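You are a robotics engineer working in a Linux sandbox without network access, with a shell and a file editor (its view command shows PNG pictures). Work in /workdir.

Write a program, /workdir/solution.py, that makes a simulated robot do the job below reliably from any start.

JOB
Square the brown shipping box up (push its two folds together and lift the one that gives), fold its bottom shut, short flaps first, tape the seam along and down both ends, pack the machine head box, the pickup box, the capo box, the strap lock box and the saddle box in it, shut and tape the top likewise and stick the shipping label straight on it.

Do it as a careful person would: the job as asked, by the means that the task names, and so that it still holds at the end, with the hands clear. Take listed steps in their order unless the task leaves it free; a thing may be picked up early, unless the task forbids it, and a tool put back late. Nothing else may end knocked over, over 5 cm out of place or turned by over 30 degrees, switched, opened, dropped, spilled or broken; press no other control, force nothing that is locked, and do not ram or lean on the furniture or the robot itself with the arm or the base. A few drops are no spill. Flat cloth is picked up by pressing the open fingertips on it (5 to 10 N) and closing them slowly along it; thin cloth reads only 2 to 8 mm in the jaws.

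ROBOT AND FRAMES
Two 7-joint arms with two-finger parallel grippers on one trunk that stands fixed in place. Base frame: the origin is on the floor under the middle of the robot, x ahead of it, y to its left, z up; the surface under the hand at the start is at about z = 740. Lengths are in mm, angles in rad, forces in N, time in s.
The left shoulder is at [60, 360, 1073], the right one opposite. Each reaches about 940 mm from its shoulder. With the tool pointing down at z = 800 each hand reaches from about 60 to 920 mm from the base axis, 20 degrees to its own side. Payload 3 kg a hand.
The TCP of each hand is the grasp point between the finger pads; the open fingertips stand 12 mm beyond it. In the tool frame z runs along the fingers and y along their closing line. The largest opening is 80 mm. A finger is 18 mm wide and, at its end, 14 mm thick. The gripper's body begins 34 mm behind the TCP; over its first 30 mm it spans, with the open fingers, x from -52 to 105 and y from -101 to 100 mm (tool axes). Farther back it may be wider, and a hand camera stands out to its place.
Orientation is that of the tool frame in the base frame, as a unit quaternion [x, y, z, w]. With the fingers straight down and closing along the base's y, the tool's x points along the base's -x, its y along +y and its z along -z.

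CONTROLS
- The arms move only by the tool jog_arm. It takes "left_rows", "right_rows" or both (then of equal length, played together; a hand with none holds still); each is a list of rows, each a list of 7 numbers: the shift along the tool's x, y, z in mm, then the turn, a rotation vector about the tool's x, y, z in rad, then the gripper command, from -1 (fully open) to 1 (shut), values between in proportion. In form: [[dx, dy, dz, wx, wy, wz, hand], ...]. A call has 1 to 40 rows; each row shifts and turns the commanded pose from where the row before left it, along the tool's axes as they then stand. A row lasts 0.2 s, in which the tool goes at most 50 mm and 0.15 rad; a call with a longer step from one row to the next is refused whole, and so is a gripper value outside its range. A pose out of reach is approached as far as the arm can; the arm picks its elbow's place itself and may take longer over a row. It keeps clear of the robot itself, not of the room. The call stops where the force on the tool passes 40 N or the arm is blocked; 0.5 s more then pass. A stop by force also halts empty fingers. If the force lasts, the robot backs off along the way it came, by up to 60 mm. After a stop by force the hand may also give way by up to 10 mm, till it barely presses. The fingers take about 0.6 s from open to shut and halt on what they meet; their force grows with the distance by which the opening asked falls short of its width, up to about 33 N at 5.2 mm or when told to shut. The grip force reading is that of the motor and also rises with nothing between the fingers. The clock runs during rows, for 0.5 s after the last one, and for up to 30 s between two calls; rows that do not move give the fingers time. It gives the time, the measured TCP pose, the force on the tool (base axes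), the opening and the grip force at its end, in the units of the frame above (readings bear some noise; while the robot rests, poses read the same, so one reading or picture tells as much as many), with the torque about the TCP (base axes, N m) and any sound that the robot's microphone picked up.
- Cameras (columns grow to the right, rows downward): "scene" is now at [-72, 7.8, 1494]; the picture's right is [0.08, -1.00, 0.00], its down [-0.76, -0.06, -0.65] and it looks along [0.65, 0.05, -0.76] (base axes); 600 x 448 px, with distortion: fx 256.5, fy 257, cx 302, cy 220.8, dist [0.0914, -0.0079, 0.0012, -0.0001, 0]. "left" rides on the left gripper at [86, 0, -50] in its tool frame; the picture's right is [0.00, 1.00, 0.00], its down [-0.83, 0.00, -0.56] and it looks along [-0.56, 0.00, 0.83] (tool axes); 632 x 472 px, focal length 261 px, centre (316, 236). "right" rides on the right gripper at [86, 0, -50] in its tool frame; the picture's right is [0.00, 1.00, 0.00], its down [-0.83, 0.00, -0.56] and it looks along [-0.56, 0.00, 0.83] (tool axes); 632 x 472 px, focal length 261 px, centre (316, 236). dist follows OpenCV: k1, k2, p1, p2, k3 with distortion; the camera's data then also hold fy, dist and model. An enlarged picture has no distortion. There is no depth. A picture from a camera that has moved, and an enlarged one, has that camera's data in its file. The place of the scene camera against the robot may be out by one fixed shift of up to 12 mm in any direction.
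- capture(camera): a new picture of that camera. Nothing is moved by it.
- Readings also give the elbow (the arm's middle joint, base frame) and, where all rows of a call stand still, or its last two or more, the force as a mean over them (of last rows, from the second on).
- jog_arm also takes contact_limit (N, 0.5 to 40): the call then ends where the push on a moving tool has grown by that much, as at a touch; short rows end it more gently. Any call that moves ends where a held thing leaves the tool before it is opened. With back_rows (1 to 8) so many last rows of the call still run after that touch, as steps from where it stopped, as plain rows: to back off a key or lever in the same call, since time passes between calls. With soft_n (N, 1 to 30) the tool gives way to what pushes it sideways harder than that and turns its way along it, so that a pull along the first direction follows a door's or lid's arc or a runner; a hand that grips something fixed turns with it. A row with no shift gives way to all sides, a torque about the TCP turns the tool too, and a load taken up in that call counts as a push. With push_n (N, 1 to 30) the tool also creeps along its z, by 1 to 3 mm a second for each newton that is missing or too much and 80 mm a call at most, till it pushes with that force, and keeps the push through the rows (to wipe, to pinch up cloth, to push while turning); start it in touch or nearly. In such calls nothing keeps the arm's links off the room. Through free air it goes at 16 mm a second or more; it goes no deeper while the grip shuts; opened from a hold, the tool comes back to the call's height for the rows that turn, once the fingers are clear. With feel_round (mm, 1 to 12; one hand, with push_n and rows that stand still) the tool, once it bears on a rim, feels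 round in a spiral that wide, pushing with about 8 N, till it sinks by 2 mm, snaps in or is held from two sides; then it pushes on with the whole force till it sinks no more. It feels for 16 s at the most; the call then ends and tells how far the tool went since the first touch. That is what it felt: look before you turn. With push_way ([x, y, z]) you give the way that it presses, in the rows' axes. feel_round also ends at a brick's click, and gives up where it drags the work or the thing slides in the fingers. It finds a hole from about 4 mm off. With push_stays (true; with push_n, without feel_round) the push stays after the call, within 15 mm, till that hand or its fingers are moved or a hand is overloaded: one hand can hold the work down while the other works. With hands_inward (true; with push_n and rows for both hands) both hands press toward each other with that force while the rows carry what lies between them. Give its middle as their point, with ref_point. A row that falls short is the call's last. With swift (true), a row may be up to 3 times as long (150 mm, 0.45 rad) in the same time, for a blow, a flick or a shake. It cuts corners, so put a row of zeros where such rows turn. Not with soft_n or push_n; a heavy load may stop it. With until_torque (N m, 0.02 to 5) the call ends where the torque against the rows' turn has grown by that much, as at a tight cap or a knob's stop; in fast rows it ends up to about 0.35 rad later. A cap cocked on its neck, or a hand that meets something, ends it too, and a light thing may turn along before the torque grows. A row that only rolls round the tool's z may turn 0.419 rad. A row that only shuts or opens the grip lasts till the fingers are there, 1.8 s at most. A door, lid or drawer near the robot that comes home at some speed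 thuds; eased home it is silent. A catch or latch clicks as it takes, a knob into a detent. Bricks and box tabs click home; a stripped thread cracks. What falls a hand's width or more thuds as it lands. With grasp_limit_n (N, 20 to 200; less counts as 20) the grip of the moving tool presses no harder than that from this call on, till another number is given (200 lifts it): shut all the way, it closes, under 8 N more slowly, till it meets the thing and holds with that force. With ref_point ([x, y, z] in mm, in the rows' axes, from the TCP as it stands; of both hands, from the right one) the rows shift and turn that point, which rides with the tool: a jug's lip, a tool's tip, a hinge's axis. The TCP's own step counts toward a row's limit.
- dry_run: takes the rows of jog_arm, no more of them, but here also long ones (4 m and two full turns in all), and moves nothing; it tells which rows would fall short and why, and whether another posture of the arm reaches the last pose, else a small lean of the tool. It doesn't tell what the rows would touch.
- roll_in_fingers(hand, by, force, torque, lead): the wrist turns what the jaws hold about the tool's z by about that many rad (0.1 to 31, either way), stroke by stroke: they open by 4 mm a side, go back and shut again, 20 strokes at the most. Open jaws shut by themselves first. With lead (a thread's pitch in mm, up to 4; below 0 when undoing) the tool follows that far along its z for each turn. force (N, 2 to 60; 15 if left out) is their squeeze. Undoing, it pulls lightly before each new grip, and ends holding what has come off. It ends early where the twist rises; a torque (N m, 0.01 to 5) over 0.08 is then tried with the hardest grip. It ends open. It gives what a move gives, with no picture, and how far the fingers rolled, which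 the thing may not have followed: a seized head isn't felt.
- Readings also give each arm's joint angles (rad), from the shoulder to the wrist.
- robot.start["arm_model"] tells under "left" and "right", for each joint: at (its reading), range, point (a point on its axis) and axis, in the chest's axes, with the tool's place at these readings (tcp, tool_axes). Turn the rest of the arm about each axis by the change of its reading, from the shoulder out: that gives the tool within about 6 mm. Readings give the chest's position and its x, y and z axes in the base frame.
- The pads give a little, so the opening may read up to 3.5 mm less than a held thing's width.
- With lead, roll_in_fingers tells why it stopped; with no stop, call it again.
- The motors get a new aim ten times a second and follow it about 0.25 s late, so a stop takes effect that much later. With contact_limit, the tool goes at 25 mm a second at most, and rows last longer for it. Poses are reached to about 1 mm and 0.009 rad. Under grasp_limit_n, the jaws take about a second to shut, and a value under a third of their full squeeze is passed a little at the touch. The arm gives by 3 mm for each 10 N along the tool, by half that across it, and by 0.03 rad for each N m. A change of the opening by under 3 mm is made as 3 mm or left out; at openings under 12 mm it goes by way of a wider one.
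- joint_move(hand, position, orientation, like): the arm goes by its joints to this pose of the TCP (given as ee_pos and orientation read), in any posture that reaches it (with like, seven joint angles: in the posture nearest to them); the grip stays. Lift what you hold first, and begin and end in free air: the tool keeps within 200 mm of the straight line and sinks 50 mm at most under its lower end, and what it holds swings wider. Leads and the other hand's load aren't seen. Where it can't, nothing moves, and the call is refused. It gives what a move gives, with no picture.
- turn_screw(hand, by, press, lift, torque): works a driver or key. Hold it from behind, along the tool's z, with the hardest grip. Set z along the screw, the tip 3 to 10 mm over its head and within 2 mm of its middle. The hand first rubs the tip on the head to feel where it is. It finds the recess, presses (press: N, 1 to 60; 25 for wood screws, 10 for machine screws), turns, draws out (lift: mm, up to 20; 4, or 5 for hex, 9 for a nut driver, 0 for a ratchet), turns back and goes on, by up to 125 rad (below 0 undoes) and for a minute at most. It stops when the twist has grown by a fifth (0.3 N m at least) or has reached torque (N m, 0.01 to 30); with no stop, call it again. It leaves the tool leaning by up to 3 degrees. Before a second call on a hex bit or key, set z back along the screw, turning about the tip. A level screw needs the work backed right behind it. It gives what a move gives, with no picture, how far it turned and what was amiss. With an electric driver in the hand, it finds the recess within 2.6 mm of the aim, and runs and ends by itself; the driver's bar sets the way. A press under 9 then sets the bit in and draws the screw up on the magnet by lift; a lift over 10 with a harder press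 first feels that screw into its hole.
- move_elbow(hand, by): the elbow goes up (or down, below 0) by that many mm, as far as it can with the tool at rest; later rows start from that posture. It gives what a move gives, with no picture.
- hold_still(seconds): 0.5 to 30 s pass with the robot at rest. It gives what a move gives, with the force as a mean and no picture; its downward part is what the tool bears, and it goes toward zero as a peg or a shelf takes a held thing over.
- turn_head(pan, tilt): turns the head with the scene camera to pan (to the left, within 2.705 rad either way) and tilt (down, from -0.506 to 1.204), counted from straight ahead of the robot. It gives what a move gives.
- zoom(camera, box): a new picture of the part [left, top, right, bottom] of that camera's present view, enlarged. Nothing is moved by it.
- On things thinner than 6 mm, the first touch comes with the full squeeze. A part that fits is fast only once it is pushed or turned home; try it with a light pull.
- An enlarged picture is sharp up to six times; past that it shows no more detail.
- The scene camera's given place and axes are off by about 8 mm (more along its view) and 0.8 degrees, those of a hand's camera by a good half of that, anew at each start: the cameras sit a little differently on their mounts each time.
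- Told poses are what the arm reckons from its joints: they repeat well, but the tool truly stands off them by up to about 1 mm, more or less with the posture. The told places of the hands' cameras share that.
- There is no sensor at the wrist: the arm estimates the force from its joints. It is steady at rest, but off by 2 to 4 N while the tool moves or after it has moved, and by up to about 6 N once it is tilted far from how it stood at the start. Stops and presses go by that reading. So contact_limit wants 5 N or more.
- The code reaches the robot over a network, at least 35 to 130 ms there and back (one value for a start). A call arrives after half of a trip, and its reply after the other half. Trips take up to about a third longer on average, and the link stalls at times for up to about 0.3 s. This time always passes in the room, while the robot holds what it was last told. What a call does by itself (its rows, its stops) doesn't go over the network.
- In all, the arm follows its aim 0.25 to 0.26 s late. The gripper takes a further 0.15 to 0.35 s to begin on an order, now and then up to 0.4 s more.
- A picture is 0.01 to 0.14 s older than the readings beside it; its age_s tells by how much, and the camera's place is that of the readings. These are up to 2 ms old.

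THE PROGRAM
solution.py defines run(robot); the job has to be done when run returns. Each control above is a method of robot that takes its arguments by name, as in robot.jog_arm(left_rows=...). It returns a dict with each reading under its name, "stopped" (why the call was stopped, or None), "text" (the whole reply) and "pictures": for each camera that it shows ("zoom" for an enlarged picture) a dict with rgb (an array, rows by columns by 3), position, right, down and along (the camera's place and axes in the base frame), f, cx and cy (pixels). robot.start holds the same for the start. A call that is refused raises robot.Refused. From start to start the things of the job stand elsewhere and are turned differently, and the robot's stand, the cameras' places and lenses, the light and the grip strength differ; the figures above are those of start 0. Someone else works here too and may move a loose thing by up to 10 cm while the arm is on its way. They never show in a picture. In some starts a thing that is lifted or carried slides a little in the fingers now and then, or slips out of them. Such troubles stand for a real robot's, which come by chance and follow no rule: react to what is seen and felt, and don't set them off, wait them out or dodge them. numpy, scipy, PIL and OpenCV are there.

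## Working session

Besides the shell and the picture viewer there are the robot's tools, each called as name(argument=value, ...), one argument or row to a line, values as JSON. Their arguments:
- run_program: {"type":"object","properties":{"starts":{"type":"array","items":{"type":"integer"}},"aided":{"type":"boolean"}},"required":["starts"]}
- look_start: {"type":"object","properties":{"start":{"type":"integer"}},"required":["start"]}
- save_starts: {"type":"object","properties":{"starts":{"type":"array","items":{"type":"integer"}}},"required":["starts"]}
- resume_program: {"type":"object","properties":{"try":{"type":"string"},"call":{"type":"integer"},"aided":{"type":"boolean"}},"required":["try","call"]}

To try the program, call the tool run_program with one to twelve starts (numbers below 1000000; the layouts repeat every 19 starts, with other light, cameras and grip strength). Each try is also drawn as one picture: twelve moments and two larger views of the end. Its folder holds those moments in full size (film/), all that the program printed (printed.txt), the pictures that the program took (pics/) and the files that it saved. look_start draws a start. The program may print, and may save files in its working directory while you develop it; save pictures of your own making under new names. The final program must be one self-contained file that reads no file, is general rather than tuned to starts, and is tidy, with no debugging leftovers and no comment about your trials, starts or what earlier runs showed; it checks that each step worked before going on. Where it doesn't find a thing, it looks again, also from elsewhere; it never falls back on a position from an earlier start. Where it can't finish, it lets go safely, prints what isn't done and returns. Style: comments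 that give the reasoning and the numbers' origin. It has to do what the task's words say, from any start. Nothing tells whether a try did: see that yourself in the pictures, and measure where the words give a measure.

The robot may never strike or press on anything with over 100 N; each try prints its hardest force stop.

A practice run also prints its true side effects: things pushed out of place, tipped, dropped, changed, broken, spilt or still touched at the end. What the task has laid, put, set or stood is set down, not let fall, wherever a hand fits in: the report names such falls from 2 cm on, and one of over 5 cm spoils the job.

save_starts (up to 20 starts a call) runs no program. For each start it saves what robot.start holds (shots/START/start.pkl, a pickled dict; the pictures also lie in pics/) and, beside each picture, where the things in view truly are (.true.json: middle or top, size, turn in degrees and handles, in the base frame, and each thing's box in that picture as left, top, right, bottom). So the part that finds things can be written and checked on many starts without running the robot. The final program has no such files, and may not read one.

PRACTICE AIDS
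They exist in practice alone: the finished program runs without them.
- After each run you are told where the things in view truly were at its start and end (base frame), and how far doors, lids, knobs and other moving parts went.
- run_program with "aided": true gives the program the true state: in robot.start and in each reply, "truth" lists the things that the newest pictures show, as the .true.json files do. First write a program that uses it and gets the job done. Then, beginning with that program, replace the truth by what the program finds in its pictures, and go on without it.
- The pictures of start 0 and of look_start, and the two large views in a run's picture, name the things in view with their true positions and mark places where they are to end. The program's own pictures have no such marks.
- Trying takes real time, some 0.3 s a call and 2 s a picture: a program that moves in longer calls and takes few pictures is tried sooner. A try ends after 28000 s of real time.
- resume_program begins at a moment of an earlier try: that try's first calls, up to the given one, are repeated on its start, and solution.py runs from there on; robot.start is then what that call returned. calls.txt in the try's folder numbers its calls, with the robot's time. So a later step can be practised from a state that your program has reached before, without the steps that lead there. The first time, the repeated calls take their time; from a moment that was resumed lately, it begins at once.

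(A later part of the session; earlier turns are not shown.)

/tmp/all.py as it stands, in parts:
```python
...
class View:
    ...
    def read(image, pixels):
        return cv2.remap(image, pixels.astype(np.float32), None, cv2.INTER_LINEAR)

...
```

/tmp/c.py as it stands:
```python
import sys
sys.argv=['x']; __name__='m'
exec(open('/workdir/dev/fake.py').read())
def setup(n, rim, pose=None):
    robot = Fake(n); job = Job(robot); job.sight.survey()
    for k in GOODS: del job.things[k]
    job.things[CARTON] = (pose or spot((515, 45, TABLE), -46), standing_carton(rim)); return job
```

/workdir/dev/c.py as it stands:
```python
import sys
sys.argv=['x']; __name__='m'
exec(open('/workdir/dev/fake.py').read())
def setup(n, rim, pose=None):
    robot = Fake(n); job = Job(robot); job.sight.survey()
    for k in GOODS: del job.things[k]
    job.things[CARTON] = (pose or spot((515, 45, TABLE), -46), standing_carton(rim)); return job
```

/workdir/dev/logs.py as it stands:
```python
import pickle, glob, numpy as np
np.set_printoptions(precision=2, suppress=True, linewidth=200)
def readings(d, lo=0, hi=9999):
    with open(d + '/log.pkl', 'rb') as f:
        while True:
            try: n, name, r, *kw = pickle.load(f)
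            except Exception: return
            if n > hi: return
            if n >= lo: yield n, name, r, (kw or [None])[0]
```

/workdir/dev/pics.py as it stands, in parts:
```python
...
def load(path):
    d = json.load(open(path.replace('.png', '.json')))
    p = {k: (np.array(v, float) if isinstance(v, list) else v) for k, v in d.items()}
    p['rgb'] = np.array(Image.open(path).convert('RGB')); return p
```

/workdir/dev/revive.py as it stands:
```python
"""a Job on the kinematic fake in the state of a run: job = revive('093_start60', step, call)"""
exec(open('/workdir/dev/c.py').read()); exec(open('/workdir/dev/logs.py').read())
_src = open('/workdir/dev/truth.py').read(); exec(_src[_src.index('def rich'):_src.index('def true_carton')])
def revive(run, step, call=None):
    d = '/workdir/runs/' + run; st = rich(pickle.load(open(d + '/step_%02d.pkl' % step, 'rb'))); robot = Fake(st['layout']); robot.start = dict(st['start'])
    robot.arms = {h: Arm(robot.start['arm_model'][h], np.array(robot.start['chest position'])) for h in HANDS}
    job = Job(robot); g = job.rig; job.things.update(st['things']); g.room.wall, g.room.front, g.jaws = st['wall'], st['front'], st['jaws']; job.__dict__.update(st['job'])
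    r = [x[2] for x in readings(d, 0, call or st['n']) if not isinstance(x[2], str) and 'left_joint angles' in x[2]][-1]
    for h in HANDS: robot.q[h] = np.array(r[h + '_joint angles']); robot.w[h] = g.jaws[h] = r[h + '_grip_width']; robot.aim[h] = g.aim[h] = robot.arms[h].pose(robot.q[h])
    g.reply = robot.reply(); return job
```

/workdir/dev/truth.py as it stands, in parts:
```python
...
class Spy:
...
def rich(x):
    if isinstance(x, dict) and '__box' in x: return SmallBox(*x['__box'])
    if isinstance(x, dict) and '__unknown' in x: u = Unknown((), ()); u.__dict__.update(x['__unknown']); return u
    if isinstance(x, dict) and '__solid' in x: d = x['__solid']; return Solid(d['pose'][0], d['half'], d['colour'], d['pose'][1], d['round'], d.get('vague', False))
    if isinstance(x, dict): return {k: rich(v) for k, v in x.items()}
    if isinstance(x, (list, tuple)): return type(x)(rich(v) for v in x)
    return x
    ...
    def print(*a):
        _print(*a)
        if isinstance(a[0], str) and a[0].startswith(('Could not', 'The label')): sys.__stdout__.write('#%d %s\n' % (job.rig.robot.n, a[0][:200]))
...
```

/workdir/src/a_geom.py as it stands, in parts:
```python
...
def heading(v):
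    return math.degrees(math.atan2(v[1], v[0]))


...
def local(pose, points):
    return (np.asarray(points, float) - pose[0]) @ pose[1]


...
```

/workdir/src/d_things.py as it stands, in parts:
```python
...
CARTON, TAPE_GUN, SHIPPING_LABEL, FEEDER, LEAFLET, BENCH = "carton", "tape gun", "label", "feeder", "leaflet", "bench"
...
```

```bash
cd /workdir && cat src/b_arm.py
```

```text
# ---------------------------------------------------------------- the arms' model and posture planning

# The hand in tool axes. The fingertips are 12 beyond the TCP and 18 wide; the body is a bar of
# 38 x 200; a block sits on its -x side, and the camera on a stalk on its +x side.
TIP, FINGER_HALF_WIDTH, FINGER_THICK = 12.0, 9.0, 14.0
HAND_BALLS = ([(0, y, z, 25) for y in (-80, -48, -16, 16, 48, 80) for z in (-57, -86)]
              + [(-36, 0, -56, 22), (-36, 0, -76, 22), (93, 0, -64, 21), (58, 0, -79, 12)])
JOINT_MARGIN = 0.12   # rad; nearer to a limit the controller leaves the least-motion rule
ARM_GAP = 15.0        # what the arms are to keep from the room and from each other


class Arm:
    """Kinematics of one arm for many postures at once, and its shape as a set of balls."""

    def __init__(self, model, chest):
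        self.at = np.array(model["at"])
        self.low, self.high = np.array(model["range"]).T
        self.points = np.array(model["point"]) + chest
        self.axes = np.array([unit(a) for a in model["axis"]])
        self.tool = (np.array(model["tcp"]) + chest,
                     Rotation.from_matrix(np.array(model["tool_axes"]).T).as_matrix())
        self.cross = np.array([np.cross(np.eye(3), a) for a in self.axes])
        shoulder, upper, elbow, wrist = self.points[[0, 2, 3, 4]]
        fore = self.axes[4] * np.sign(self.axes[4] @ (wrist - elbow))
        links = [(0, shoulder - 150 * Z, 75), (0, shoulder - 270 * Z, 90),
                 (1, shoulder + 0.45 * (upper - shoulder), 65), (2, shoulder + 0.8 * (upper - shoulder), 65),
                 (3, wrist - 300 * fore, 65), (4, wrist - 215 * fore, 62), (5, wrist, 51),
                 (5, place(self.tool, [0, 0, -232]), 52), (5, place(self.tool, [0, 0, -185]), 50),
                 (6, place(self.tool, [0, 0, -135]), 47)]
        for side in (-1, 1):   # the joints' drums, and the forearm's bridge, taken on both sides
            links += [(1, shoulder + 70 * side * self.axes[1], 66), (2, elbow + 55 * side * self.axes[3], 60),
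                      (4, wrist - 125 * fore + 60 * side * self.axes[5], 48),
                      (4, wrist + 70 * side * self.axes[5], 51), (6, place(self.tool, [0, 68 * side, -130]), 26)]
        self.links = sorted(links, key=lambda ball: ball[0])
        self.opening = 80.0
        self.load = []   # balls (x, y, z, radius in tool axes) round what the hand holds
        self.served = self.at[None]   # postures that have served for a plan; some are too rare to be drawn twice
        self.shunned = np.zeros((0, 7))   # and those that have just let one down

    def frames(self, Q):
        """Each link's motion from the model's posture, as turns (n, 7, 3, 3) and shifts (n, 7, 3)."""
        angle = (Q - self.at)[..., None, None]
        own = np.eye(3) + np.sin(angle) * self.cross + (1 - np.cos(angle)) * (self.cross @ self.cross)
        own_shift = self.points - np.einsum("njab,jb->nja", own, self.points)
        turns, shifts = own.copy(), own_shift.copy()
        for j in range(1, 7):
            turns[:, j] = turns[:, j - 1] @ own[:, j]
            shifts[:, j] = shifts[:, j - 1] + np.einsum("nab,nb->na", turns[:, j - 1], own_shift[:, j])
        return turns, shifts

    def pose(self, q):
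        turns, shifts = self.frames(np.asarray(q)[None])
        return compose((shifts[0, 6], turns[0, 6]), self.tool)

    def step_to(self, Q, pose, damping=1e-5):
        """One least-motion step of the postures Q towards a pose; also how far off they were, and the Jacobians, transposed."""
        turns, shifts = self.frames(Q)
        p, R = turns[:, 6] @ self.tool[0] + shifts[:, 6], turns[:, 6] @ self.tool[1]
        axes = np.einsum("njab,jb->nja", turns, self.axes)
        points = np.einsum("njab,jb->nja", turns, self.points) + shifts
        Jt = np.concatenate([np.cross(axes, p[:, None] - points) / 1000, axes], axis=2)
        error = np.hstack([(pose[0] - p) / 1000, Rotation.from_matrix(pose[1] @ R.transpose(0, 2, 1)).as_rotvec()])
        dq = (Jt @ np.linalg.solve(Jt.transpose(0, 2, 1) @ Jt + damping * np.eye(6), error[..., None]))[..., 0]
        dq *= np.minimum(1, 0.5 / (np.abs(dq).max(axis=1, keepdims=True) + 1e-9))
        return Q + dq, np.linalg.norm(error, axis=1), Jt

    def postures(self, pose, near, rng):
        """A spread of postures that reach a pose: random ones drawn to it, then their neighbours."""
        Q = np.vstack([near, self.served[np.argsort(self.step_to(self.served, pose)[1])[:12]],
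                       near + rng.normal(0, 0.5, (30, 7)), rng.uniform(self.low, self.high, (220, 7))])
        for rounds in (35, 12):
            for _ in range(rounds):
                Q, off, _ = self.step_to(np.clip(Q, self.low + JOINT_MARGIN, self.high - JOINT_MARGIN), pose, 1e-3)
            Q = Q[(off < 2e-3) & np.all(np.abs(Q[:, None] - self.shunned).max(axis=2) > 0.25, axis=1)]
            Q = Q[~np.tril(np.abs(Q[:, None] - Q).max(axis=2) < 0.1, -1).any(axis=1)]
            if rounds == 12 or not len(Q):
                return Q
            Q = np.vstack([Q] + [Q + rng.normal(0, 0.35, Q.shape) for _ in range(4)])

    def follow(self, Q, poses):
        """The postures (n, t, 7) in which the controller would take the tool through the poses.

        Also gives each one's reserve: under 0 it nears a joint's limit, or a singular posture, at which the
        least difference sends the arm another way; at -1 it meets them.
        """
        track, reserve = [], np.full(len(Q), 9.0)
        for pose in poses:
            before = Q
            for _ in range(3):
                Q, off, Jt = self.step_to(Q, pose)
            # The tool's least speed for 1 rad/s of the joints.
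            ease = np.sqrt(np.abs(np.linalg.eigvalsh(Jt.transpose(0, 2, 1) @ Jt)[:, 0]))
            # With its bridge rolled towards the upper arm, the forearm folds up 0.16 rad less.
            margin = np.minimum(np.minimum(Q - self.low, self.high - Q).min(axis=1),
                                self.high[3] + 0.16 * np.sin(Q[:, 4]) - Q[:, 3])
            reserve = np.minimum.reduce([reserve, margin / JOINT_MARGIN - 1, (2e-3 - off) * 2e3,
                                         (0.42 - np.abs(Q - before).max(axis=1)) * 8, (Q[:, 3] - 0.6) * 4,
                                         ease / 0.04 - 1])
            track.append(Q)
        return np.stack(track, axis=1), reserve

    def elbow_way(self, Q, pose):
        """The joints' motion that swings the elbow and leaves the tool at its pose."""
        return np.linalg.svd(self.step_to(Q, pose)[2])[0][..., -1]

    def steadiness(self, tracks, poses):
        """The tracks' reserves if the path is 7 mm off, and if a joint move leaves the elbow a little elsewhere.

        Near a singular posture they may fork, or run into it.
        """
        offs = np.repeat(7 * np.vstack([np.eye(3), -np.eye(3), np.zeros((2, 3))]), len(tracks), axis=0)
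        elbow = 0.15 * self.elbow_way(tracks[:, 0], poses[0])
        others, reserve = self.follow(np.vstack([tracks[:, 0] + way * elbow for way in (0, 0, 0, 0, 0, 0, 1, -1)]),
                                      [(p + offs, R) for p, R in poses])
        fork = np.abs(others.reshape(8, *tracks.shape) - tracks)[:6].max(axis=(0, 2, 3))
        return 2 - fork / 0.2, reserve.reshape(8, -1)[6:].min(axis=0)

    def balls(self, Q, loaded=True):
        """Centres (n, k, 3), radii and link numbers of the balls; 7 is the hand, 8 its fingers and load."""
        fingers = [(0, side * (self.opening / 2 + out), z, radius)
                   for side in (-1, 1) for out, z, radius in ((7, 2, 11), (12, -20, 14))]
        rows = (self.links + [(7, place(self.tool, b[:3]), b[3]) for b in HAND_BALLS]
                + [(8, place(self.tool, b[:3]), b[3]) for b in fingers + self.load * loaded])
        link = np.array([row[0] for row in rows])
        turns, shifts = self.frames(Q)
        own = np.minimum(link, 6)
        centres = np.einsum("nkab,kb->nka", turns[:, own], np.array([row[1] for row in rows])) + shifts[:, own]
        return centres, np.array([row[2] for row in rows], float), link


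def ball_gap(a, ra, b, rb):
    """The least gap between two sets of balls, for each of n moments."""
    square = ((a * a).sum(-1)[:, :, None] + (b * b).sum(-1)[:, None] - 2 * a @ b.transpose(0, 2, 1))
    return (np.sqrt(np.maximum(square, 0)) - ra[:, None] - rb).min(axis=(1, 2))


CORNERS = np.array([(i, j, k) for i in (-1, 1) for j in (-1, 1) for k in (-1, 1)], float)


class Solid:
    """A part of a thing: a block, or with round=True a cylinder about its z. Sizes are halves.

    A vague part helps to find the thing by its colour, but its outline is not measured.
    """

    def __init__(self, centre, half, colour=None, turn=np.eye(3), round=False, vague=False):
        self.pose, self.half = (np.asarray(centre, float), turn), np.asarray(half, float)
        self.colour, self.round, self.vague = colour, round, vague or not colour
        self.corners = place(self.pose, CORNERS * self.half)

    def gaps(self, points):
        out = np.abs(local(self.pose, points))
        if self.round:
            out = np.stack([np.hypot(out[..., 0], out[..., 1]), out[..., 2]], axis=-1) - self.half[1:]
        else:
            out = out - self.half
        return np.linalg.norm(np.maximum(out, 0), axis=-1) + np.minimum(out.max(-1), 0)

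    def hits(self, eye, rays):
        """How far along rays from the eye it is met; infinite where it is missed."""
        eye, rays = local(self.pose, eye), rays @ self.pose[1] + 1e-12
        faces = np.stack([-self.half - eye, self.half - eye])[:, None] / rays
        near, far = faces.min(axis=0).max(axis=1), faces.max(axis=0).min(axis=1)
        if self.round:
            square = (rays[:, :2] ** 2).sum(axis=1)
            middle = -rays[:, :2] @ eye[:2] / square
            chord = np.sqrt(np.maximum(middle ** 2 + (self.half[0] ** 2 - eye[:2] @ eye[:2]) / square, 0))
            near, far = np.maximum(near, middle - chord), np.minimum(far, middle + chord)
        return np.where((near < far) & (near > 0), near, np.inf)

    def edges(self, spacing):
        """Points along its edges in its own frame, and the edges' directions there."""
        if self.round:
            angles = steps(0, 360, math.degrees(spacing / self.half[0]))[1:]
            rows = [(np.array([cos(a), sin(a), end]) * self.half, (-sin(a), cos(a), 0))
                    for a in angles for end in (-1, 1)]
        else:
            counts = np.round(2 * self.half / spacing).astype(int)
            rows = [(np.insert(corner, axis, (2 * i + 1) / n - 1) * self.half, np.eye(3)[axis])
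                    for axis, n in enumerate(counts) for i in range(n) for corner in CORNERS[:4, 1:]]
        return np.array(rows).reshape(-1, 2, 3).transpose(1, 0, 2)


def corners(pose, solids):
    return place(pose, np.vstack([solid.corners for solid in solids]))


# The head and its mast as a hand's camera sees them, with the 25 mm that the robot itself keeps from them.
HEAD = [Solid((-176, 0, 1130), (45, 45, 390), round=True), Solid((-120, 0, 1505), (75, 110, 45))]


class Room:
    """What the arms must keep clear of: the robot's head, the bench's top, the wall at the left, and the things."""

    def __init__(self):
        self.wall = (np.array([0.0, 520.0, 0.0]), -Y)   # a point and the normal; cautious until it is seen
        self.front = (np.array([450.0, 0.0, 0.0]), X)   # the bench's near edge, likewise
        self.things = {}                               # name: (pose, solids)

    def bound(self, mat, half):
        self.wall = (place(mat, (half[1] + 8) * Y), -mat[1][:, 1])
        self.front = (place(mat, -(half[0] + 15) * X), mat[1][:, 0])

    def gaps(self, centres, radii, skip=()):
        """How far balls are from all that; beyond 100 it does not matter."""
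        gap, behind = (centres - self.wall[0]) @ self.wall[1], centres[..., 0] < 100
        gap[behind] = np.minimum.reduce([gap[behind]] + [solid.gaps(centres[behind]) for solid in HEAD])
        if "bench" not in skip:
            gap = np.minimum(gap, centres[..., 2] - TABLE)
        for name, (pose, solids) in self.things.items():
            if name not in skip:
                points, hull = local(pose, centres), corners(ORIGIN, solids)
                near = np.all((points > hull.min(axis=0) - 100) & (points < hull.max(axis=0) + 100), axis=-1)
                if near.any():
                    gap[near] = np.minimum.reduce([gap[near]] + [solid.gaps(points[near]) for solid in solids])
        return gap - radii

    def inside(self, point):
        """How far a point is from the bench's near edge."""
        return (point - self.front[0]) @ self.front[1]

    def space(self, pose, half, skip=()):
        """How far a footprint of that half length and width would be from the things."""
        points = place(pose, [(x, y, 20) for x in steps(-half[0], half[0], 25) for y in steps(-half[1], half[1], 25)])
        return self.gaps(points, 0, [BENCH, *skip]).min()

    @contextmanager
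    def supposing(self, changes):
        """For trying plans out: the room with things {name: (pose, solids)} put elsewhere, or with None away."""
        actual = dict(self.things)
        self.things.update(changes)
        for name in [name for name, thing in changes.items() if thing is None]:
            del self.things[name]
        try:
            yield
        finally:
            self.things.clear()
            self.things.update(actual)


class Planner:
    """Picks postures for tool paths, and finds free ways from one posture to another."""

    def __init__(self, start, room):
        chest = np.array(start["chest position"])
        self.arms = {hand: Arm(start["arm_model"][hand], chest) for hand in HANDS}
        self.room = room
        self.rng = np.random.default_rng(0)

    def clearance(self, hand, Q, touch=None):
        """How far the postures Q keep from the room and from the arm's own base and upper arm.

        With touch (names of things) the hand is at work on them, along a path that the step
        itself lays out: the hand is not held off those things, nor the fingers off the bench.
        """
        centres, radii, link = self.arms[hand].balls(Q)

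        def from_room(links, skip=()):
            mine = np.isin(link, links)
            return self.room.gaps(centres[:, mine], radii[mine], skip).min(axis=1)

        def from_own(links, others):
            mine, theirs = np.isin(link, links), np.isin(link, others)
            return ball_gap(centres[:, mine], radii[mine], centres[:, theirs], radii[theirs])

        gaps = [from_own([5, 6, 7, 8], [0, 1]), from_own([7, 8], [2, 3])]
        if touch is None:
            return np.minimum.reduce(gaps + [from_room(range(2, 9))])
        # At work the places of hand and wrist are known exactly, and the hand's balls are generous by a few mm.
        near = np.minimum.reduce([from_room([4, 5, 6]) - 5, from_room([7], touch), from_room([8], [*touch, "bench"])])
        return np.minimum.reduce(gaps + [from_room([2, 3]), from_room([4, 5, 6], touch), ARM_GAP + 2 * near])

    def shape(self, hand, Q, at_work=False):
        """An arm's balls as (centres, radii); at work the hands may come nearer to each other, as to the room.

        The robot itself halts an arm that comes within some 28 mm of the other's shoulder.
        """
        centres, radii, link = self.arms[hand].balls(Q)
        return centres, radii + 15 * (link <= 1) - at_work * ARM_GAP / 2 * (link >= 7)

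    def mutual(self, left, right):
        return ball_gap(*self.shape("left", left), *self.shape("right", right))

    def guard(self, hand, now, poses):
        """Refuses a move that would take the arm's links into the wall, the bench or the head.

        At a joint's limit the controller swings the elbow in a way that cannot be foreseen.
        """
        arm = self.arms[hand]
        track = np.vstack([now, arm.follow(now[None], poses)[0][0]])
        margins = np.minimum(track - arm.low, arm.high - track).min(axis=1)
        if margins.min() < min(0.02, margins[0] - 0.01):
            raise Failed(f"the {hand} arm would meet a joint's limit")
        centres, radii, link = arm.balls(track)
        links = (link >= 2) & (link < 7)
        gaps = self.room.gaps(centres[:, links], radii[links], self.room.things).min(axis=1)
        if gaps.min() < min(0, gaps[0] - 2):
            raise Failed(f"the {hand} arm would touch the wall, the bench or the head")

    def tracks(self, hand, poses, now, touch):
        """The usable ways to play the poses as (worth, reserve, track), best first."""
        arm = self.arms[hand]
        Q = arm.postures(poses[0], now, self.rng)
        tracks, reserve = arm.follow(Q, poses) if len(Q) else (Q, np.zeros(0))
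        tracks, reserve = tracks[reserve > -0.5], reserve[reserve > -0.5]
        if not len(tracks):
            return []
        room = self.clearance(hand, tracks.reshape(-1, 7), touch).reshape(len(tracks), -1).min(axis=1)
        reserve = np.minimum(np.minimum(reserve, room / ARM_GAP - 1), 1.5)
        way = 0.08 * np.abs(tracks[:, 0] - now).sum(axis=1)
        tracks, reserve, way = (values[np.argsort(way - reserve)[:40]] for values in (tracks, reserve, way))
        off_path, off_elbow = arm.steadiness(tracks, poses)
        reserve = np.minimum(reserve, off_path)
        worth = reserve - way - np.clip(reserve - off_elbow, 0, 1) / 2
        return [(worth[i], reserve[i], tracks[i]) for i in np.argsort(-worth) if reserve[i] > -0.5]

    def choose(self, phases, now, touch, stay=()):
        """The postures in which to begin a plan: (reserve, {hand: posture}), or (-9, None)."""
        dense, legs = densify({hand: [p[0]] + p for hand, p in chain(phases).items()}, 30, 0.12)
        firsts = np.cumsum([1] + [len(next(iter(phase.values()))) for phase in phases])
        cuts = [firsts[k] for k, phase in enumerate(phases) if k and isinstance(phase, Afresh)]
        spans = [slice(a, b) for a, b in zip([0, *(np.searchsorted(legs, cuts, "right") - 1)],
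                                             [*np.searchsorted(legs, cuts), len(legs)])]

        def options(hand, span):
            if hand not in dense:
                found = [(9, 9, np.tile(now[hand], (span.stop - span.start, 1)))]
            elif hand in stay:   # it has no choice
                found = [(9, 9, self.arms[hand].follow(now[hand][None], dense[hand][span])[0][0])]
            else:
                found = self.tracks(hand, dense[hand][span], now[hand], touch)
            return [(*option, self.shape(hand, option[2], True)) for option in found]

        rights = options("right", slice(0, len(legs)))
        lefts = [options("left", span) for span in spans if rights]
        best = (-99, -9, None)
        for worth_r, spare_r, right, (centres, radii) in rights:
            partners = []
            for span, choices in zip(spans, lefts):
                partners.append((-99, -9, None))
                for worth_l, spare_l, left, shape in choices:
                    if min(worth_l, worth_r) > max(best[0], partners[-1][0]):
                        spare = min(spare_l, spare_r, ball_gap(*shape, centres[span], radii).min() / ARM_GAP - 1)
                        worth = spare + min(worth_l - spare_l, worth_r - spare_r)
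                        if spare > -0.5 and worth > partners[-1][0]:
                            partners[-1] = (worth, spare, left[0])
            worth, spare = (min(partner[k] for partner in partners) for k in (0, 1))
            if worth > best[0]:
                best = (worth, spare, {"left": [partner[2] for partner in partners], "right": [right[0]]})
        if best[2] is None:
            return -9, None
        for hand in dense:
            self.arms[hand].served = np.vstack([self.arms[hand].served, *best[2][hand]])
        return best[1], {hand: postures[0] for hand, postures in best[2].items()}

    def way(self, hand, now, goal, direct=True):
        """Joint waypoints from the present posture to the goal, clear of everything, or None."""
        arm, other = self.arms[hand], now["left" if hand == "right" else "right"]

        def pair(Q):
            return (Q, other[None]) if hand == "left" else (other[None], Q)

        def gaps(Q):
            return np.minimum(self.clearance(hand, Q), self.mutual(*pair(Q)))

        ends = np.array([now[hand], goal])
        end_gaps = gaps(ends) - 3
        if self.mutual(*pair(ends[1:])) < -ARM_GAP:   # the other arm is where this one is to go
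            return None

        def free(a, b):
            # Near its ends the way may be as tight as they are; elsewhere it keeps a wide berth.
            Q = np.linspace(a, b, 2 + int(np.abs(b - a).sum() / 0.06))
            need = (end_gaps + 40 * np.abs(Q[:, None] - ends).max(axis=2)).min(axis=1)
            return bool(np.all(gaps(Q) >= np.minimum(need, 2 * ARM_GAP)))

        if direct and free(*ends):
            return [goal]
        trees = [([ends[0]], [-1]), ([ends[1]], [-1])]
        for k in range(2500):   # two trees of free postures grow until they see each other
            (nodes, parents), (far_nodes, far_parents) = trees[k % 2], trees[1 - k % 2]
            aim = ends[0] + (ends[1] - ends[0]) * self.rng.random() + self.rng.normal(0, 0.4 + k / 1500, 7)
            aim = np.clip(aim, arm.low + JOINT_MARGIN, arm.high - JOINT_MARGIN)
            i = int(np.argmin(np.linalg.norm(np.array(nodes) - aim, axis=1)))
            new = nodes[i] + (aim - nodes[i]) * min(1, self.rng.choice([0.2, 0.8]) / np.linalg.norm(aim - nodes[i]))
            if not free(nodes[i], new):
                continue
            nodes.append(new)
            parents.append(i)
            j = int(np.argmin(np.linalg.norm(np.array(far_nodes) - new, axis=1)))
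            if free(new, far_nodes[j]):
                halves = [self.branch(nodes, parents, len(nodes) - 1), self.branch(far_nodes, far_parents, j)]
                chain = halves[k % 2][::-1] + halves[1 - k % 2]
                short, i = [], 0
                while i < len(chain) - 1:
                    i = next(j for j in range(len(chain) - 1 - (i == 0), i, -1)
                             if j == i + 1 or free(chain[i], chain[j]))
                    short.append(chain[i])
                return short
        return None

    @staticmethod
    def branch(nodes, parents, i):
        chain = []
        while i >= 0:
            chain.append(nodes[i])
            i = parents[i]
        return chain
```

```bash
cd /workdir && cat > /tmp/a.py <<'E'
exec(open('dev/logs.py').read())
import numpy as np
np.set_printoptions(precision=2, suppress=True, linewidth=200)
for d,lo,hi in (('runs/103_start95',190,199),):
    for n,name,r,kw in readings(d,lo,hi):
        if name=='joint_move':
            h=kw['hand']
            print(n,h,'like',np.array(kw['like']), 'got', np.array(r[h+'_joint angles']) if not isinstance(r,str) else r[:100])
        else: print(n,name)
E
python3 /tmp/a.py; grep -n "posture off\|plan \|Could not" runs/103_start98/trace.txt | sed -n 1,40p
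```

```text
190 jog_arm
191 right like [-0.99  1.59  1.49  1.92 -1.26  0.32  0.15] got [-0.98  1.54  1.47  1.92 -1.19  0.28  0.1 ]
192 right like [-0.99  1.63  1.51  1.91 -1.32  0.36  0.19] got [-0.98  1.51  1.45  1.93 -1.15  0.26  0.09]
193 left like [-0.33 -1.03  0.63  2.59  0.73  1.25 -0.5 ] got [-0.36 -1.05  0.64  2.58  0.75  1.27 -0.52]
194 left like [-0.75 -0.97  1.26  2.53  1.46  0.95 -1.1 ] got [-0.77 -1.    1.26  2.53  1.49  0.99 -1.11]
195 left like [-0.74 -0.94  1.25  2.53  1.44  0.92 -1.09] got [-0.74 -0.94  1.25  2.53  1.45  0.93 -1.1 ]
196 hold_still
197 left like [-0.32 -1.02  0.63  2.59  0.72  1.24 -0.5 ] got [-0.36 -1.04  0.64  2.59  0.75  1.26 -0.52]
198 left like [ 0.1  -1.1   0.    2.65  0.    1.55  0.1 ] got [ 0.1  -1.1   0.    2.65  0.01  1.55  0.09]
199 right like [-1.55  1.41  1.86  2.06 -1.13  0.03  0.36] got [-1.56  1.39  1.86  2.07 -1.07  0.02  0.32]
11:   plan (0, 25) 1.5
12:   plan (0, 25) 1.5
13:   posture off by 0.15
14:   posture off by 0.30
15:   plan (0, 25) 1.5
16:   posture off by 0.13
17:   plan (0, 25) 1.5
22:   plan (0,) 0.7
32:   plan (0, 20, 0, 1) 1.5
33:   posture off by 0.13
45:   plan (1, 1) 1.5
46:   posture off by 0.14
57:   plan (-1,) 0.5
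73:   plan 0 1.1
82:   plan () 1.3
89:   plan (0, 40) 0.4
91:   plan (40, 40) -0.0
92:   posture off by 0.12
93:   posture off by 0.24
94:   plan None -9.0
95:Could not tape its bottom: no posture of the arms serves for the move.
96:   plan 0 1.3
101:   plan () 1.3
107:   plan (0, 40) 0.4
108:   plan None -9.0
109:Could not tape its bottom: no posture of the arms serves for the move.
110:   plan 0 1.3
115:   plan () 1.3
121:   plan (0, 40) 0.4
122:   plan None -9.0
123:Could not tape its bottom: no posture of the arms serves for the move.
124:   plan 0 1.3
129:   plan () 1.3
135:   plan (0, 40) 0.4
136:   posture off by 0.39
155:   plan (0, 40) 0.5
169:   plan 0 1.3
182:   plan (7.266745927284411,) 0.7
195:   plan (1, 1) 1.5
206:   plan ('left', 1, 0, 0) 1.5
```

```bash
cd /workdir && cat src/f_moves.py
```

```text
# ---------------------------------------------------------------- the hands' paths
# Each function gives a plan in the frame of the thing that is worked on. Its first phase is where
# the hands wait in free air while the thing is looked at once more.

TIP_EDGE = np.array([-FINGER_HALF_WIDTH, 0, TIP])   # the fingertips' edge on the side away from the camera
END, SIDE = HALF_LONG + BOARD, HALF_SHORT + BOARD    # the outer faces of the carton's walls


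def both(pairs):
    return {"left": [pair[0] for pair in pairs], "right": [pair[1] for pair in pairs]}


def squaring(offset):
    """Pushes the flat carton's folds together and lifts the right one; offset is along the folds.

    The left fingers lean outwards so that their fold cannot climb, the right ones inwards so that
    theirs does. The pushes are overlaps: the arms give, and 15 mm in all make the 17 N that open it.
    """
    def pair(shear, left_push, right_push, up=0.0, shift=0.0):
        lean = np.interp(shear, [40, 90], [10, 40])
        # The upright carton is as high as the left wrist, so that hand leans further out and rises as it opens.
        out, lift = np.interp(shear, [45, 75], [6, 10]), np.interp(shear, [62, 80], [0, 10])
        # The rising wall meets the corners of that hand's block, and the carton shifts.
        block = [43 * slope(out) + back * slope(90 + out) + lift * Z for back in (57, 94)]
        gap = max(0, BOARD * sin(shear - 6) - 0.5, *((x * sin(shear) - z * cos(shear) + BOARD) / sin(shear) for x, _, z in block))
        shift = max(shift, gap)
        fold = (np.array([shift + 2 * HALF_LONG - right_push, offset, BOARD + up]) + 2 * HALF_SHORT * slope(shear)
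                + BOARD * max(sin(lean), cos(shear - 90 - lean)) * slope(lean))
        return (tool_at((shift - gap + left_push, offset, 3.4 + up + lift), frame(-slope(90 + out), -X), TIP_EDGE),
                tool_at(fold, frame(-slope(90 + lean), slope(lean)), TIP_EDGE - 7 * Z))

    start = [(2, -2), (2, 0), (2, 2), (2, 4), (3, 4), (4, 4), (5, 4), (6, 4), (6, 6), (6, 8), (6, 9), (6, 9)]
    rise = [(a, np.interp(a, [6, 20, 45], [9, 3, 1.5])) for a in [*range(8, 20, 2), *range(20, 102, 3)]]
    # While the right finger bears down on it, the carton cannot slide back: it does so as it gets flat.
    back = [pair(a, 0, np.interp(a, [35, 45, 101], [-8, -1, -2]), shift=np.interp(a, [36, 65], [0, 42]))
            for a in range(96, 34, -4)]
    return [both([pair(2, -6, -6, 110)]), both([pair(2, -6, -6, 45)]), both([pair(2, -6, -6)]),
            both([pair(a, push, push) for a, push in start + rise]),
            both(back + [(shifted(back[-1][0], 120 * Z), shifted(back[-1][1], 60 * Z + 20 * X))])]


def standing_up(shear, nearer, pitch, yaw, side):
    """Takes the lying carton by its upper long flap and stands it on its top flaps, where it lay or a little nearer.

    The hand is pitched where its body, 100 to either side, would otherwise meet the bench.
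    """
    high = BOARD + 2 * HALF_SHORT * sin(shear)
    start = np.array([HALF_LONG + 2 * HALF_SHORT * cos(shear), -WALL / 2, high])
    end = np.array([HALF_LONG + 2 * HALF_SHORT * cos(shear), HALF_SHORT * sin(shear) - nearer, BOTTOM_RIM + 0.5])
    # 20 mm deep on the flap, and towards the carton's centre of mass.
    grip = (np.array([-58 * cos(shear), 20 - FLAP, BOARD / 2]), rot(Z, yaw) @ frame(Y, side * X))

    def held(crease, angle):
        return compose((crease, rot(X, -angle)), grip)

    turned = []
    for angle in steps(pitch, 90, 12):
        share = (angle - pitch) / (90 - pitch)
        crease = start + (end - start) * share
        crease[2] = BOTTOM_RIM * sin(angle) + high * cos(angle) + 10   # the lowest edge just clears the bench
        turned.append(held(crease, angle))
    grasp, stood = held(start - 0.6 * pitch * Z, pitch), held(end, 90)
    before = shifted(grasp, -55 * rot(Z, yaw) @ Y)
    return [{"right": poses} for poses in ([before], [grasp], turned, [stood], [shifted(stood, 55 * Z)])]


def overbending(rim, shear, beyond, goal, sides):
    """Holds the standing carton by both short flaps, racks it past square and sets it down square.

    The creases spring back by about half of what they were bent, so only that makes them rest square.
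    """
    def pair(pose, angle, up):
        along = rot(Z, angle) @ X
        return [compose(pose, (end * (HALF_LONG * X + BOARD / 2 * np.cross(along, Z))
                               + (rim - BOARD + FLAP - 22 + up) * Z, frame(-Z, end * side * along)))
                for end, side in zip((-1, 1), sides)]

    racked = [pair(ORIGIN, angle, 6) for angle in steps(shear, beyond, 20)]
    racked += [pair(between(ORIGIN, goal, share), beyond + (90 - beyond) * share, 6) for share in steps(0, 1, 0.25)]
    return [both([pair(ORIGIN, shear, 90)]), both([pair(ORIGIN, shear, 0)]), both(racked),
            both([pair(goal, 90, 0)]), both([pair(goal, 90, 70)])]


def on_flap(crease, out, angle, along, off=BOARD):
    """A point of a flap folded in by angle: along from its crease, and off its inner face."""
    return crease + along * (cos(angle) * Z - sin(angle) * out) + off * (cos(angle) * out + sin(angle) * Z)


def end_grip(rim, angle, side, back=0.0):
    """The right hand on the end of the near long flap, its fingers along the crease."""
    crease = np.array([HALF_LONG - 13, -HALF_SHORT, rim])
    way = on_flap(0, -Y, angle, 1, 0)
    R = frame(-cos(15) * X - sin(15) * way, side * way)
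    return on_flap(crease, -Y, angle, 55, BOARD / 2) - back * R[:, 2], R


FIRST_BEND = 33


def folding_short(rim, side):
    """Folds both short flaps, then the near long one over them.

    The carton is too light to stand against a crease, so one hand always holds it: the left grips its
    flap while the right folds the other, whose body then stands before the long flaps' ends as a stop.
    The left flap is first bent in, as far as the other can pass the hand: between the long flaps it keeps
    the walls from racking under the push.
    """
    left_crease, right_crease = (np.array([end * HALF_LONG, 0, rim - BOARD]) for end in (-1, 1))
    # At this lean the left hand fits between the upright long flaps and leaves the near one room to fold.
    leaning = frame(-sin(24) * Y - cos(24) * Z, -Y)

    def left(x, height):
        return tool_at((x, 4, rim + height), leaning, TIP_EDGE)

    def hook(angle):   # with the inner face of one open finger
        x, _, z = on_flap(left_crease, -X, angle, 72)
        return left(x + 40, z - rim)

    def push(angle, off=BOARD):
        # The fingertips only have friction when about square to the flap. They push high up on it, but at
        # most 32 in from the crease, or the hand's body meets the long flaps.
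        R = frame(-slope(np.clip(angle, 6, 20)), side * Z)
        point = on_flap(right_crease, X, angle, min(80, 32 / max(sin(angle), 0.1)), off)
        return tool_at(point, R, [-side * FINGER_HALF_WIDTH, 0, TIP])

    held = left(-HALF_LONG - BOARD / 2, 52)
    return [{"left": [shifted(held, 98 * Z)], "right": [push(0, 60)]},
            {"left": [held], "right": [push(0, 12)]},
            {"left": [compose((left_crease, rot(Y, angle)), shifted(held, -left_crease)) for angle in steps(0, FIRST_BEND, 6)]},
            {"right": [push(angle) for angle in steps(0, 92, 6)]},
            {"left": [hook(angle) for angle in steps(8, 48, 8)] + [left(-2, 20), left(0, -3)]},
            {"right": [shifted(push(92), 12 * Z), shifted(push(92), 30 * Z + 75 * X), end_grip(rim, 0, side, 55)]},
            {"right": [end_grip(rim, 0, side)]},
            {"right": [end_grip(rim, angle, side) for angle in steps(0, 58, 8)]},
            {"left": [left(0, 140)]}]


def holder(rim, x, y, height, outward=-X, lean=30):
    """The left hand's open fingers on the shut flaps; it leans outward, away from the other hand."""
    R = frame(-sin(lean) * outward - cos(lean) * Z, outward)
    return tool_at((x, y, rim + BOARD + height), R, TIP_EDGE * [-1, 1, 1])


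def folding_long(rim, side):
    """Hooks the far long flap while the right hand holds the near one, then presses both flat.

    The pads bear little twist, so this is done close to the holding hand. Left alone, the flaps
    spring back about half way.
    """
    def at(y, height):
        return holder(rim, 56, y, height, lean=15)

    def hook(angle, off=BOARD, up=0.0):
        _, y, z = on_flap(np.array([0, HALF_SHORT, -BOARD]), Y, angle, 75, off)
        return at(y - 40, z + up)

    return [Afresh(left=[hook(0, 16, 50)]), {"left": [hook(0, 16)]},
            {"left": [hook(angle) for angle in steps(0, 46, 8)] + [at(0, 26)]},
            {"right": [end_grip(rim, 58, side, 55)]},
            {"left": [at(0, 8), at(0, -6)]}, {"left": [at(0, 90)]}]


def holding(rim):
    """Holds both long flaps down near the end where the taping finishes; the camera hangs beyond them.

    The arm gives by 0.4 mm for each N, so the hand bears down with about 22 N.
    """
    return [{"left": [holder(rim, -66, 0, height) for height in heights]} for heights in ([90], [10, -9])]


def holding_aside(rim, x, lean):
    """Once the tape has caught both flaps, the left hand holds the carton from the far side of the gun's way."""
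    return [Afresh(left=[holder(rim, x, 100, 60, Y, lean)]), {"left": [holder(rim, x, 66, h, Y, lean) for h in (10, -9)]}]


# The hand on the gun's handle, 4 mm clear of the roll. The pads alone cannot bear the gun's nose; at
# this pitch the handle's end comes to lie under the hand's block.
GUN_GRIP = (np.array([-184.0, 33.0, -4.0]), rot(Y, -26) @ frame(-Z, X))
SAGGED_GRIP = compose(inverse((np.array([1.5, 0, 5.0]), rot(Y, -2.0))), GUN_GRIP)   # as measured once it is lifted
GUN_BALLS = ((0, 0, 0, 30), (-105.5, 59, 0, 62), (-46, 25, 0, 38), (-236, 33, 0, 20), (-281, 33, 0, 20))
HANDLE_WIDTH = 22.0
PRISING = 3.6   # degrees that the handle has turned for each mm by which it prises the jaws open: the pads bear over 15 mm


NEAR_RAKE, FAR_RAKE, CUT_RAKE = 28, -76, -39
# The leaflet shows the tape half of the way down the end walls. It is pressed on at these depths; the roller
# sinks by a few mm more as the jaws give.
TAPE_STOPS = (10, 29, 47)
# The tape sticks from about 4 N on. These overlaps make 7 N on a wall, or as much as the jaws bear, and 10 N on the top.
NEAR_GIVE, TOP_GIVE, FAR_GIVE = 11.0, 4.0, 8.0


def taping(rim, grip):
    """Runs the gun up the carton's right end, along the seam and down its left end, and cuts the tape.

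    The roller goes round the edges with a few mm to spare, as it would jam on the boards' steps.
    rake is the nose's lead over the handle.
    """
    high = rim + BOARD

    def gun(point, rake):
        return compose((np.array(point), rot(Y, rake) @ np.column_stack([-Z, X, -Y])), grip)

    def edge(end, angle, out, rake):
        return gun([end * END, 0, high] + (ROLLER + out) * slope(angle), rake)

    def wall(end, down, out, rake):
        return gun([end * (END + ROLLER + out), 0, high - down], rake)

    def seam(x, out, rake):
        return gun([x, 0, high + ROLLER + out], rake)

    top, middle, low = TAPE_STOPS
    phases = [[wall(1, low, 40, NEAR_RAKE)],
              [wall(1, low, 6, NEAR_RAKE), wall(1, low, -NEAR_GIVE, NEAR_RAKE)],
              *([wall(1, down, -NEAR_GIVE, NEAR_RAKE)] for down in (middle, top)),
              [edge(1, 20, -3, 23), edge(1, 45, 2, 16), edge(1, 70, 4, 10), edge(1, 90, 4, 5), seam(END - 14, 4, -4)],
              [seam(END - 60, -TOP_GIVE, -4)],
              [seam(0, -TOP_GIVE, -20), seam(15 - END, -TOP_GIVE, -35), seam(4 - END, -TOP_GIVE, -40)],
              [edge(-1, 110, 0, -46), edge(-1, 135, 2, 0.8 * FAR_RAKE), edge(-1, 160, 2, 0.9 * FAR_RAKE),
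               wall(-1, 5, 0, FAR_RAKE), wall(-1, top, -FAR_GIVE, FAR_RAKE)],
              *([wall(-1, down, -FAR_GIVE, FAR_RAKE)] for down in (middle, low)),
              [wall(-1, low, -7, -50), wall(-1, low, -4, CUT_RAKE)],
              [wall(-1, low, 50, CUT_RAKE)]]
    return [{"right": poses} for poses in phases]


def fetching_gun(grip):
    return [{"right": [shifted(grip, up * Z)]} for up in (130, 40, 0, 140)]


def dragging_gun(goal, along, pitch, side):
    """Drags the gun over the mat to goal, by whatever part of its handle the hand can get at."""
    grip = (np.array([along, 33.0, -2.0]), rot(Y, pitch) @ frame(-Z, side * X))
    there = compose(goal, grip)
    return [{"right": [pose]} for pose in (shifted(grip, 130 * Z), shifted(grip, 40 * Z), grip, there, shifted(there, 130 * Z))]


def flipping(yaw):
    """Clamps the carton's long walls between the open fingertips and turns it end over end.

    The fingertips only have friction within 8 degrees of square to the wall. So they first close pitched,
    at a yaw to the carton at which both arms reach, and it slides into line between them. They then clamp
    as near the open end as the hands' cameras allow, so that the wrists clear the bench when it is over.
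    """
    low, high = 109.0, BOTTOM_RIM + BOARD
    askew = (SIDE + 56 * abs(sin(yaw))) / cos(yaw) - SIDE   # the open fingertips reach 56 to either side

    def pair(angle, gap, up, pitch=7):
        roll, pitch = rot(Y, angle), pitch * cos(angle) * abs(cos(angle))
        centre = (END * sin(angle) + max(low * cos(angle), (low - high) * cos(angle)) + up) * Z
        return [compose(spot((0, 0, 0), yaw),
                        tool_at(centre + out * (SIDE + gap + FINGER_HALF_WIDTH * abs(sin(pitch))),
                                roll @ frame(-cos(pitch) * out - sin(pitch) * Z, -Z), TIP * Z)) for out in (Y, -Y)]

    return [both([pair(0, askew + 22, 70, 25)]), both([pair(0, askew + 10, 20, 25)]),
            both([pair(0, -1.5, 20, 25), pair(0, 5, 20, 25)]), both([pair(0, 5, 0)]), both([pair(0, -5, 0)]),
            both([pair(angle, -5, 14) for angle in steps(0, 180, 8)]), both([pair(180, -5, -1)]),
            both([pair(180, 10, -1), pair(180, 22, 50)])]


def goods_grip(box, side, pitch=0.0):
    """The hand across a small box's width, towards the end that will face the carton's wall.

    In the carton the hand has to keep 28 off the seam. So it takes a large box 45 from that end, and a small
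    one 16 off its middle, which then lies on the pile whichever way round the hand is. The TCP is level with
    the box's top: only so shallow a grip keeps the wrist above the carton's flaps.
    """
    length, _, height, _ = box
    return (np.array([-side * (length / 2 - 45 if length > 90 else 16), 0, height - abs(pitch) / 8]),
            rot(Y, pitch) @ frame(-Z, side * X))


def goods_jaws(box):
    return min(80, box.width + 30)


def picking(hand, grip, yaw=0.0):
    """Comes down on a small box, or sets it down. At a yaw, the box only swings partly into line."""
    p, R = grip[0], rot(Z, yaw) @ grip[1]
    return [{hand: [(p + by, R)]} for by in (70 * Z - 40 * R[:, 2], 30 * Z, 0 * Z, 60 * Z)]


def stowing(box, hand, end, floor, side, lean):
    """Lowers a small box into the carton: onto the pile in the middle, or towards one end (end = +-1).

    The hand only fits in with its body along the seam, and then has 11 mm of play that way, and more as
    it leans. So it leans to set a box down off the middle, leans the other way to get the shut fingers
    behind it, and shoves it to the end by opening them.
    """
    _, width, height, _ = box

    def at(lean, z, x=None):
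        x = np.sign(lean) * (11 if end else -6) + 0.75 * lean if x is None else x
        return np.array([x, -28 * side, z]), frame(-slope(90 + lean), side * Y)

    down = floor + height * cos(lean) + width / 2 * abs(sin(lean))
    above = TOP_RIM + FLAP + height + 20
    phases = [[at(lean, z)] for z in (above, down + 12, down)]
    if end:
        over, low, back = floor + height + TIP + 12, floor + height + 3, lean - end * 22
        phases += [[at(lean, over), at(0, over), at(back, over)],
                   [at(back, low + 2), at(0, low, -end * 11)], [at(0, low, end * 5)]]
    return [{hand: poses} for poses in phases + [[at(0 if end else lean, above)]]]


def fingertips(point, pitch, way=X, side=1):
    """The hand pointing along way, pitched down, with its fingers one over the other."""
    return tool_at(point, frame(cos(pitch) * way - sin(pitch) * Z, side * np.cross(Z, way)), TIP * Z)


PEELING_JAWS = (40, 24, 12, 0)


def peeling(side):
    """Lifts the label's free end on the lower finger, pinches it and peels it up and forward off the feeder.

    At 60 degrees the hand's body clears the bench. The finger meets the end 13 from its tip and then follows
    the end's arc, for a push would only shove the label back. The jaws shut in stages, with that finger
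    staying on the arc, and at last 5 above it: the glue may have lifted more of the label than its end.
    """
    def under(angle, jaws, up=0.0):
        end = (STRIP - LABEL_HALF[0]) * X - STRIP * slope(-angle) + up * Z
        return fingertips(end + 13 * slope(-60) + jaws / 2 * slope(30), 60, side=side)

    wide, half, narrow, shut = PEELING_JAWS
    before, pinched = shifted(under(0, wide), -50 * X), under(60, shut, 5)
    phases = ([shifted(before, 70 * Z)], [before, shifted(before, 42 * X)],
              [under(angle, wide) for angle in (0, 0, 12, 25)], [under(45, half)], [under(60, narrow)], [pinched],
              [shifted(pinched, x * X + z * Z) for x, z in ((13, 18), (46, 72), (46, 132))])
    return [{"right": poses} for poses in phases]


# As on the leaflet, the label lies lengthwise on the near flap; here it keeps 13 from the edge.
LABEL_PLACE = np.array([0, -30, TOP_RIM + BOARD])


def laying(side, lean):
    """Sets the hanging label's far edge on the carton and lowers it strip by strip, drawing back to the right.

    The glue holds on to the lower finger, so the left hand pins the far strip while the right one leaves.
    """
    def held(angles, pitch, up=0.0):
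        bend = LABEL_PLACE - LABEL_HALF[0] * X + (0.4 + up) * Z + sum(STRIP * slope(a) for a in angles)
        return fingertips(bend + 13 * slope(pitch), pitch, -X, side)

    def pin(height, back=0.0):
        return holder(TOP_RIM, -46 - back, LABEL_PLACE[1], height, lean=lean)

    hanging = (56, 59, 60)
    laid = [held(hanging, 50), held((52, 42, 30), 55), held((45, 25, 0), 60), held((30, 0, 0), 62), held((14, 0, 0), 65)]
    return [{"left": [pin(70, 110)], "right": [held(hanging, 50, 70)]}, {"right": [held(hanging, 50, 8)]}, {"right": laid},
            {"left": [pin(40, 25), pin(10), pin(-5)]},
            {"right": [shifted(laid[-1], by) for by in (8 * X - 3 * Z, 35 * X + 3 * Z, 60 * X + 70 * Z)]},
            {"left": [pin(70)]}]


def dabbing(side):
    """Brings the open fingertips above each strip of the label, and then just short of it."""
    def at(strip, up):
        return tool_at(LABEL_PLACE + strip * STRIP * X + up * Z, frame(-Z, side * X), TIP * Z)

    dabs = [at(strip, up) for strip in (-1.5, -0.5, 0.5, 1.5) for up in (12, 4)]
    return [{"right": [pose]} for pose in (at(-1.5, 70), *dabs, at(1.5, 70))]
```

```bash
cd /workdir && cat > /tmp/a.py <<'E'
exec(open('dev/revive.py').read())
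import numpy as np, time
np.set_printoptions(precision=2, suppress=True, linewidth=200)
for s in range(92,100):
  for step in (6,15):
    try: st = rich(pickle.load(open('runs/103_start%d/step_%02d.pkl'%(s,step),'rb')))
    except Exception as e: continue
    c = st['things'][CARTON][0]; w = st['job']['work']
    print(s, step, 'carton', c[0][:2], '%.1f'%heading(c[1][:,0]), 'work', [(k, v[0][:2], round(heading(v[1][:,0]),1), local(v,c[0])[:2]) for k,v in w.items()], 'spare %.2f'%st['job']['spare'])
E
python3 /tmp/a.py
```

```text
92 6 carton [620.86  43.42] -56.2 work [(187.0, array([611.,  45.]), -56.6, array([6.75, 7.36])), (104.6, array([587.,  45.]), -53.9, array([21.22, 26.44]))] spare 0.23
92 15 carton [563.44  45.04] -54.6 work [(104.6, array([587.,  45.]), -53.9, array([-13.91, -19.02]))] spare 0.23
93 6 carton [523.03  49.  ] -42.0 work [(187.0, array([515.,  45.]), -42.0, array([3.29, 8.34])), (104.6, array([515.,  45.]), -46.0, array([2.7 , 8.55]))] spare 0.02
93 15 carton [508.83  44.6 ] -46.0 work [(104.6, array([515.,  45.]), -46.0, array([-4.  , -4.72]))] spare 0.02
94 6 carton [593.1   20.46] -53.5 work [(187.0, array([587.,  21.]), -53.9, array([4.03, 4.62])), (104.6, array([587.,  45.]), -53.9, array([23.42, -9.52]))] spare 0.18
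94 15 carton [575.23  40.03] -55.2 work [(104.6, array([587.,  45.]), -53.9, array([ -2.91, -12.44]))] spare 0.18
95 6 carton [522.05  44.55] -41.9 work [(187.0, array([515.,  45.]), -42.0, array([5.54, 4.38])), (104.6, array([515.,  45.]), -46.0, array([5.22, 4.76]))] spare 0.27
96 6 carton [520.79  45.79] -46.4 work [(187.0, array([515.,  45.]), -46.0, array([3.46, 4.72])), (104.6, array([515.,  45.]), -46.0, array([3.46, 4.72]))] spare 0.03
97 6 carton [497.61  46.8 ] -44.2 work [(187.0, array([491.,  45.]), -43.4, array([3.57, 5.85])), (104.6, array([515.,  45.]), -46.0, array([-13.37, -11.26]))] spare -0.06
97 15 carton [507.26  49.04] -46.3 work [(104.6, array([515.,  45.]), -46.0, array([-8.28, -2.76]))] spare -0.06
98 6 carton [528.63  54.53] -41.4 work [(187.0, array([515.,  45.]), -42.0, array([ 3.75, 16.21])), (104.6, array([515.,  45.]), -46.0, array([ 2.61, 16.43]))] spare 0.46
98 15 carton [513.35  45.09] -46.0 work [(104.6, array([515.,  45.]), -46.0, array([-1.21, -1.13]))] spare 0.46
99 6 carton [497.37  42.48] -43.6 work [(187.0, array([491.,  45.]), -43.4, array([6.36, 2.54])), (104.6, array([515.,  45.]), -46.0, array([-10.43, -14.44]))] spare 0.30
99 15 carton [511.96  43.82] -45.8 work [(104.6, array([515.,  45.]), -46.0, array([-1.26, -3.01]))] spare 0.30
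```

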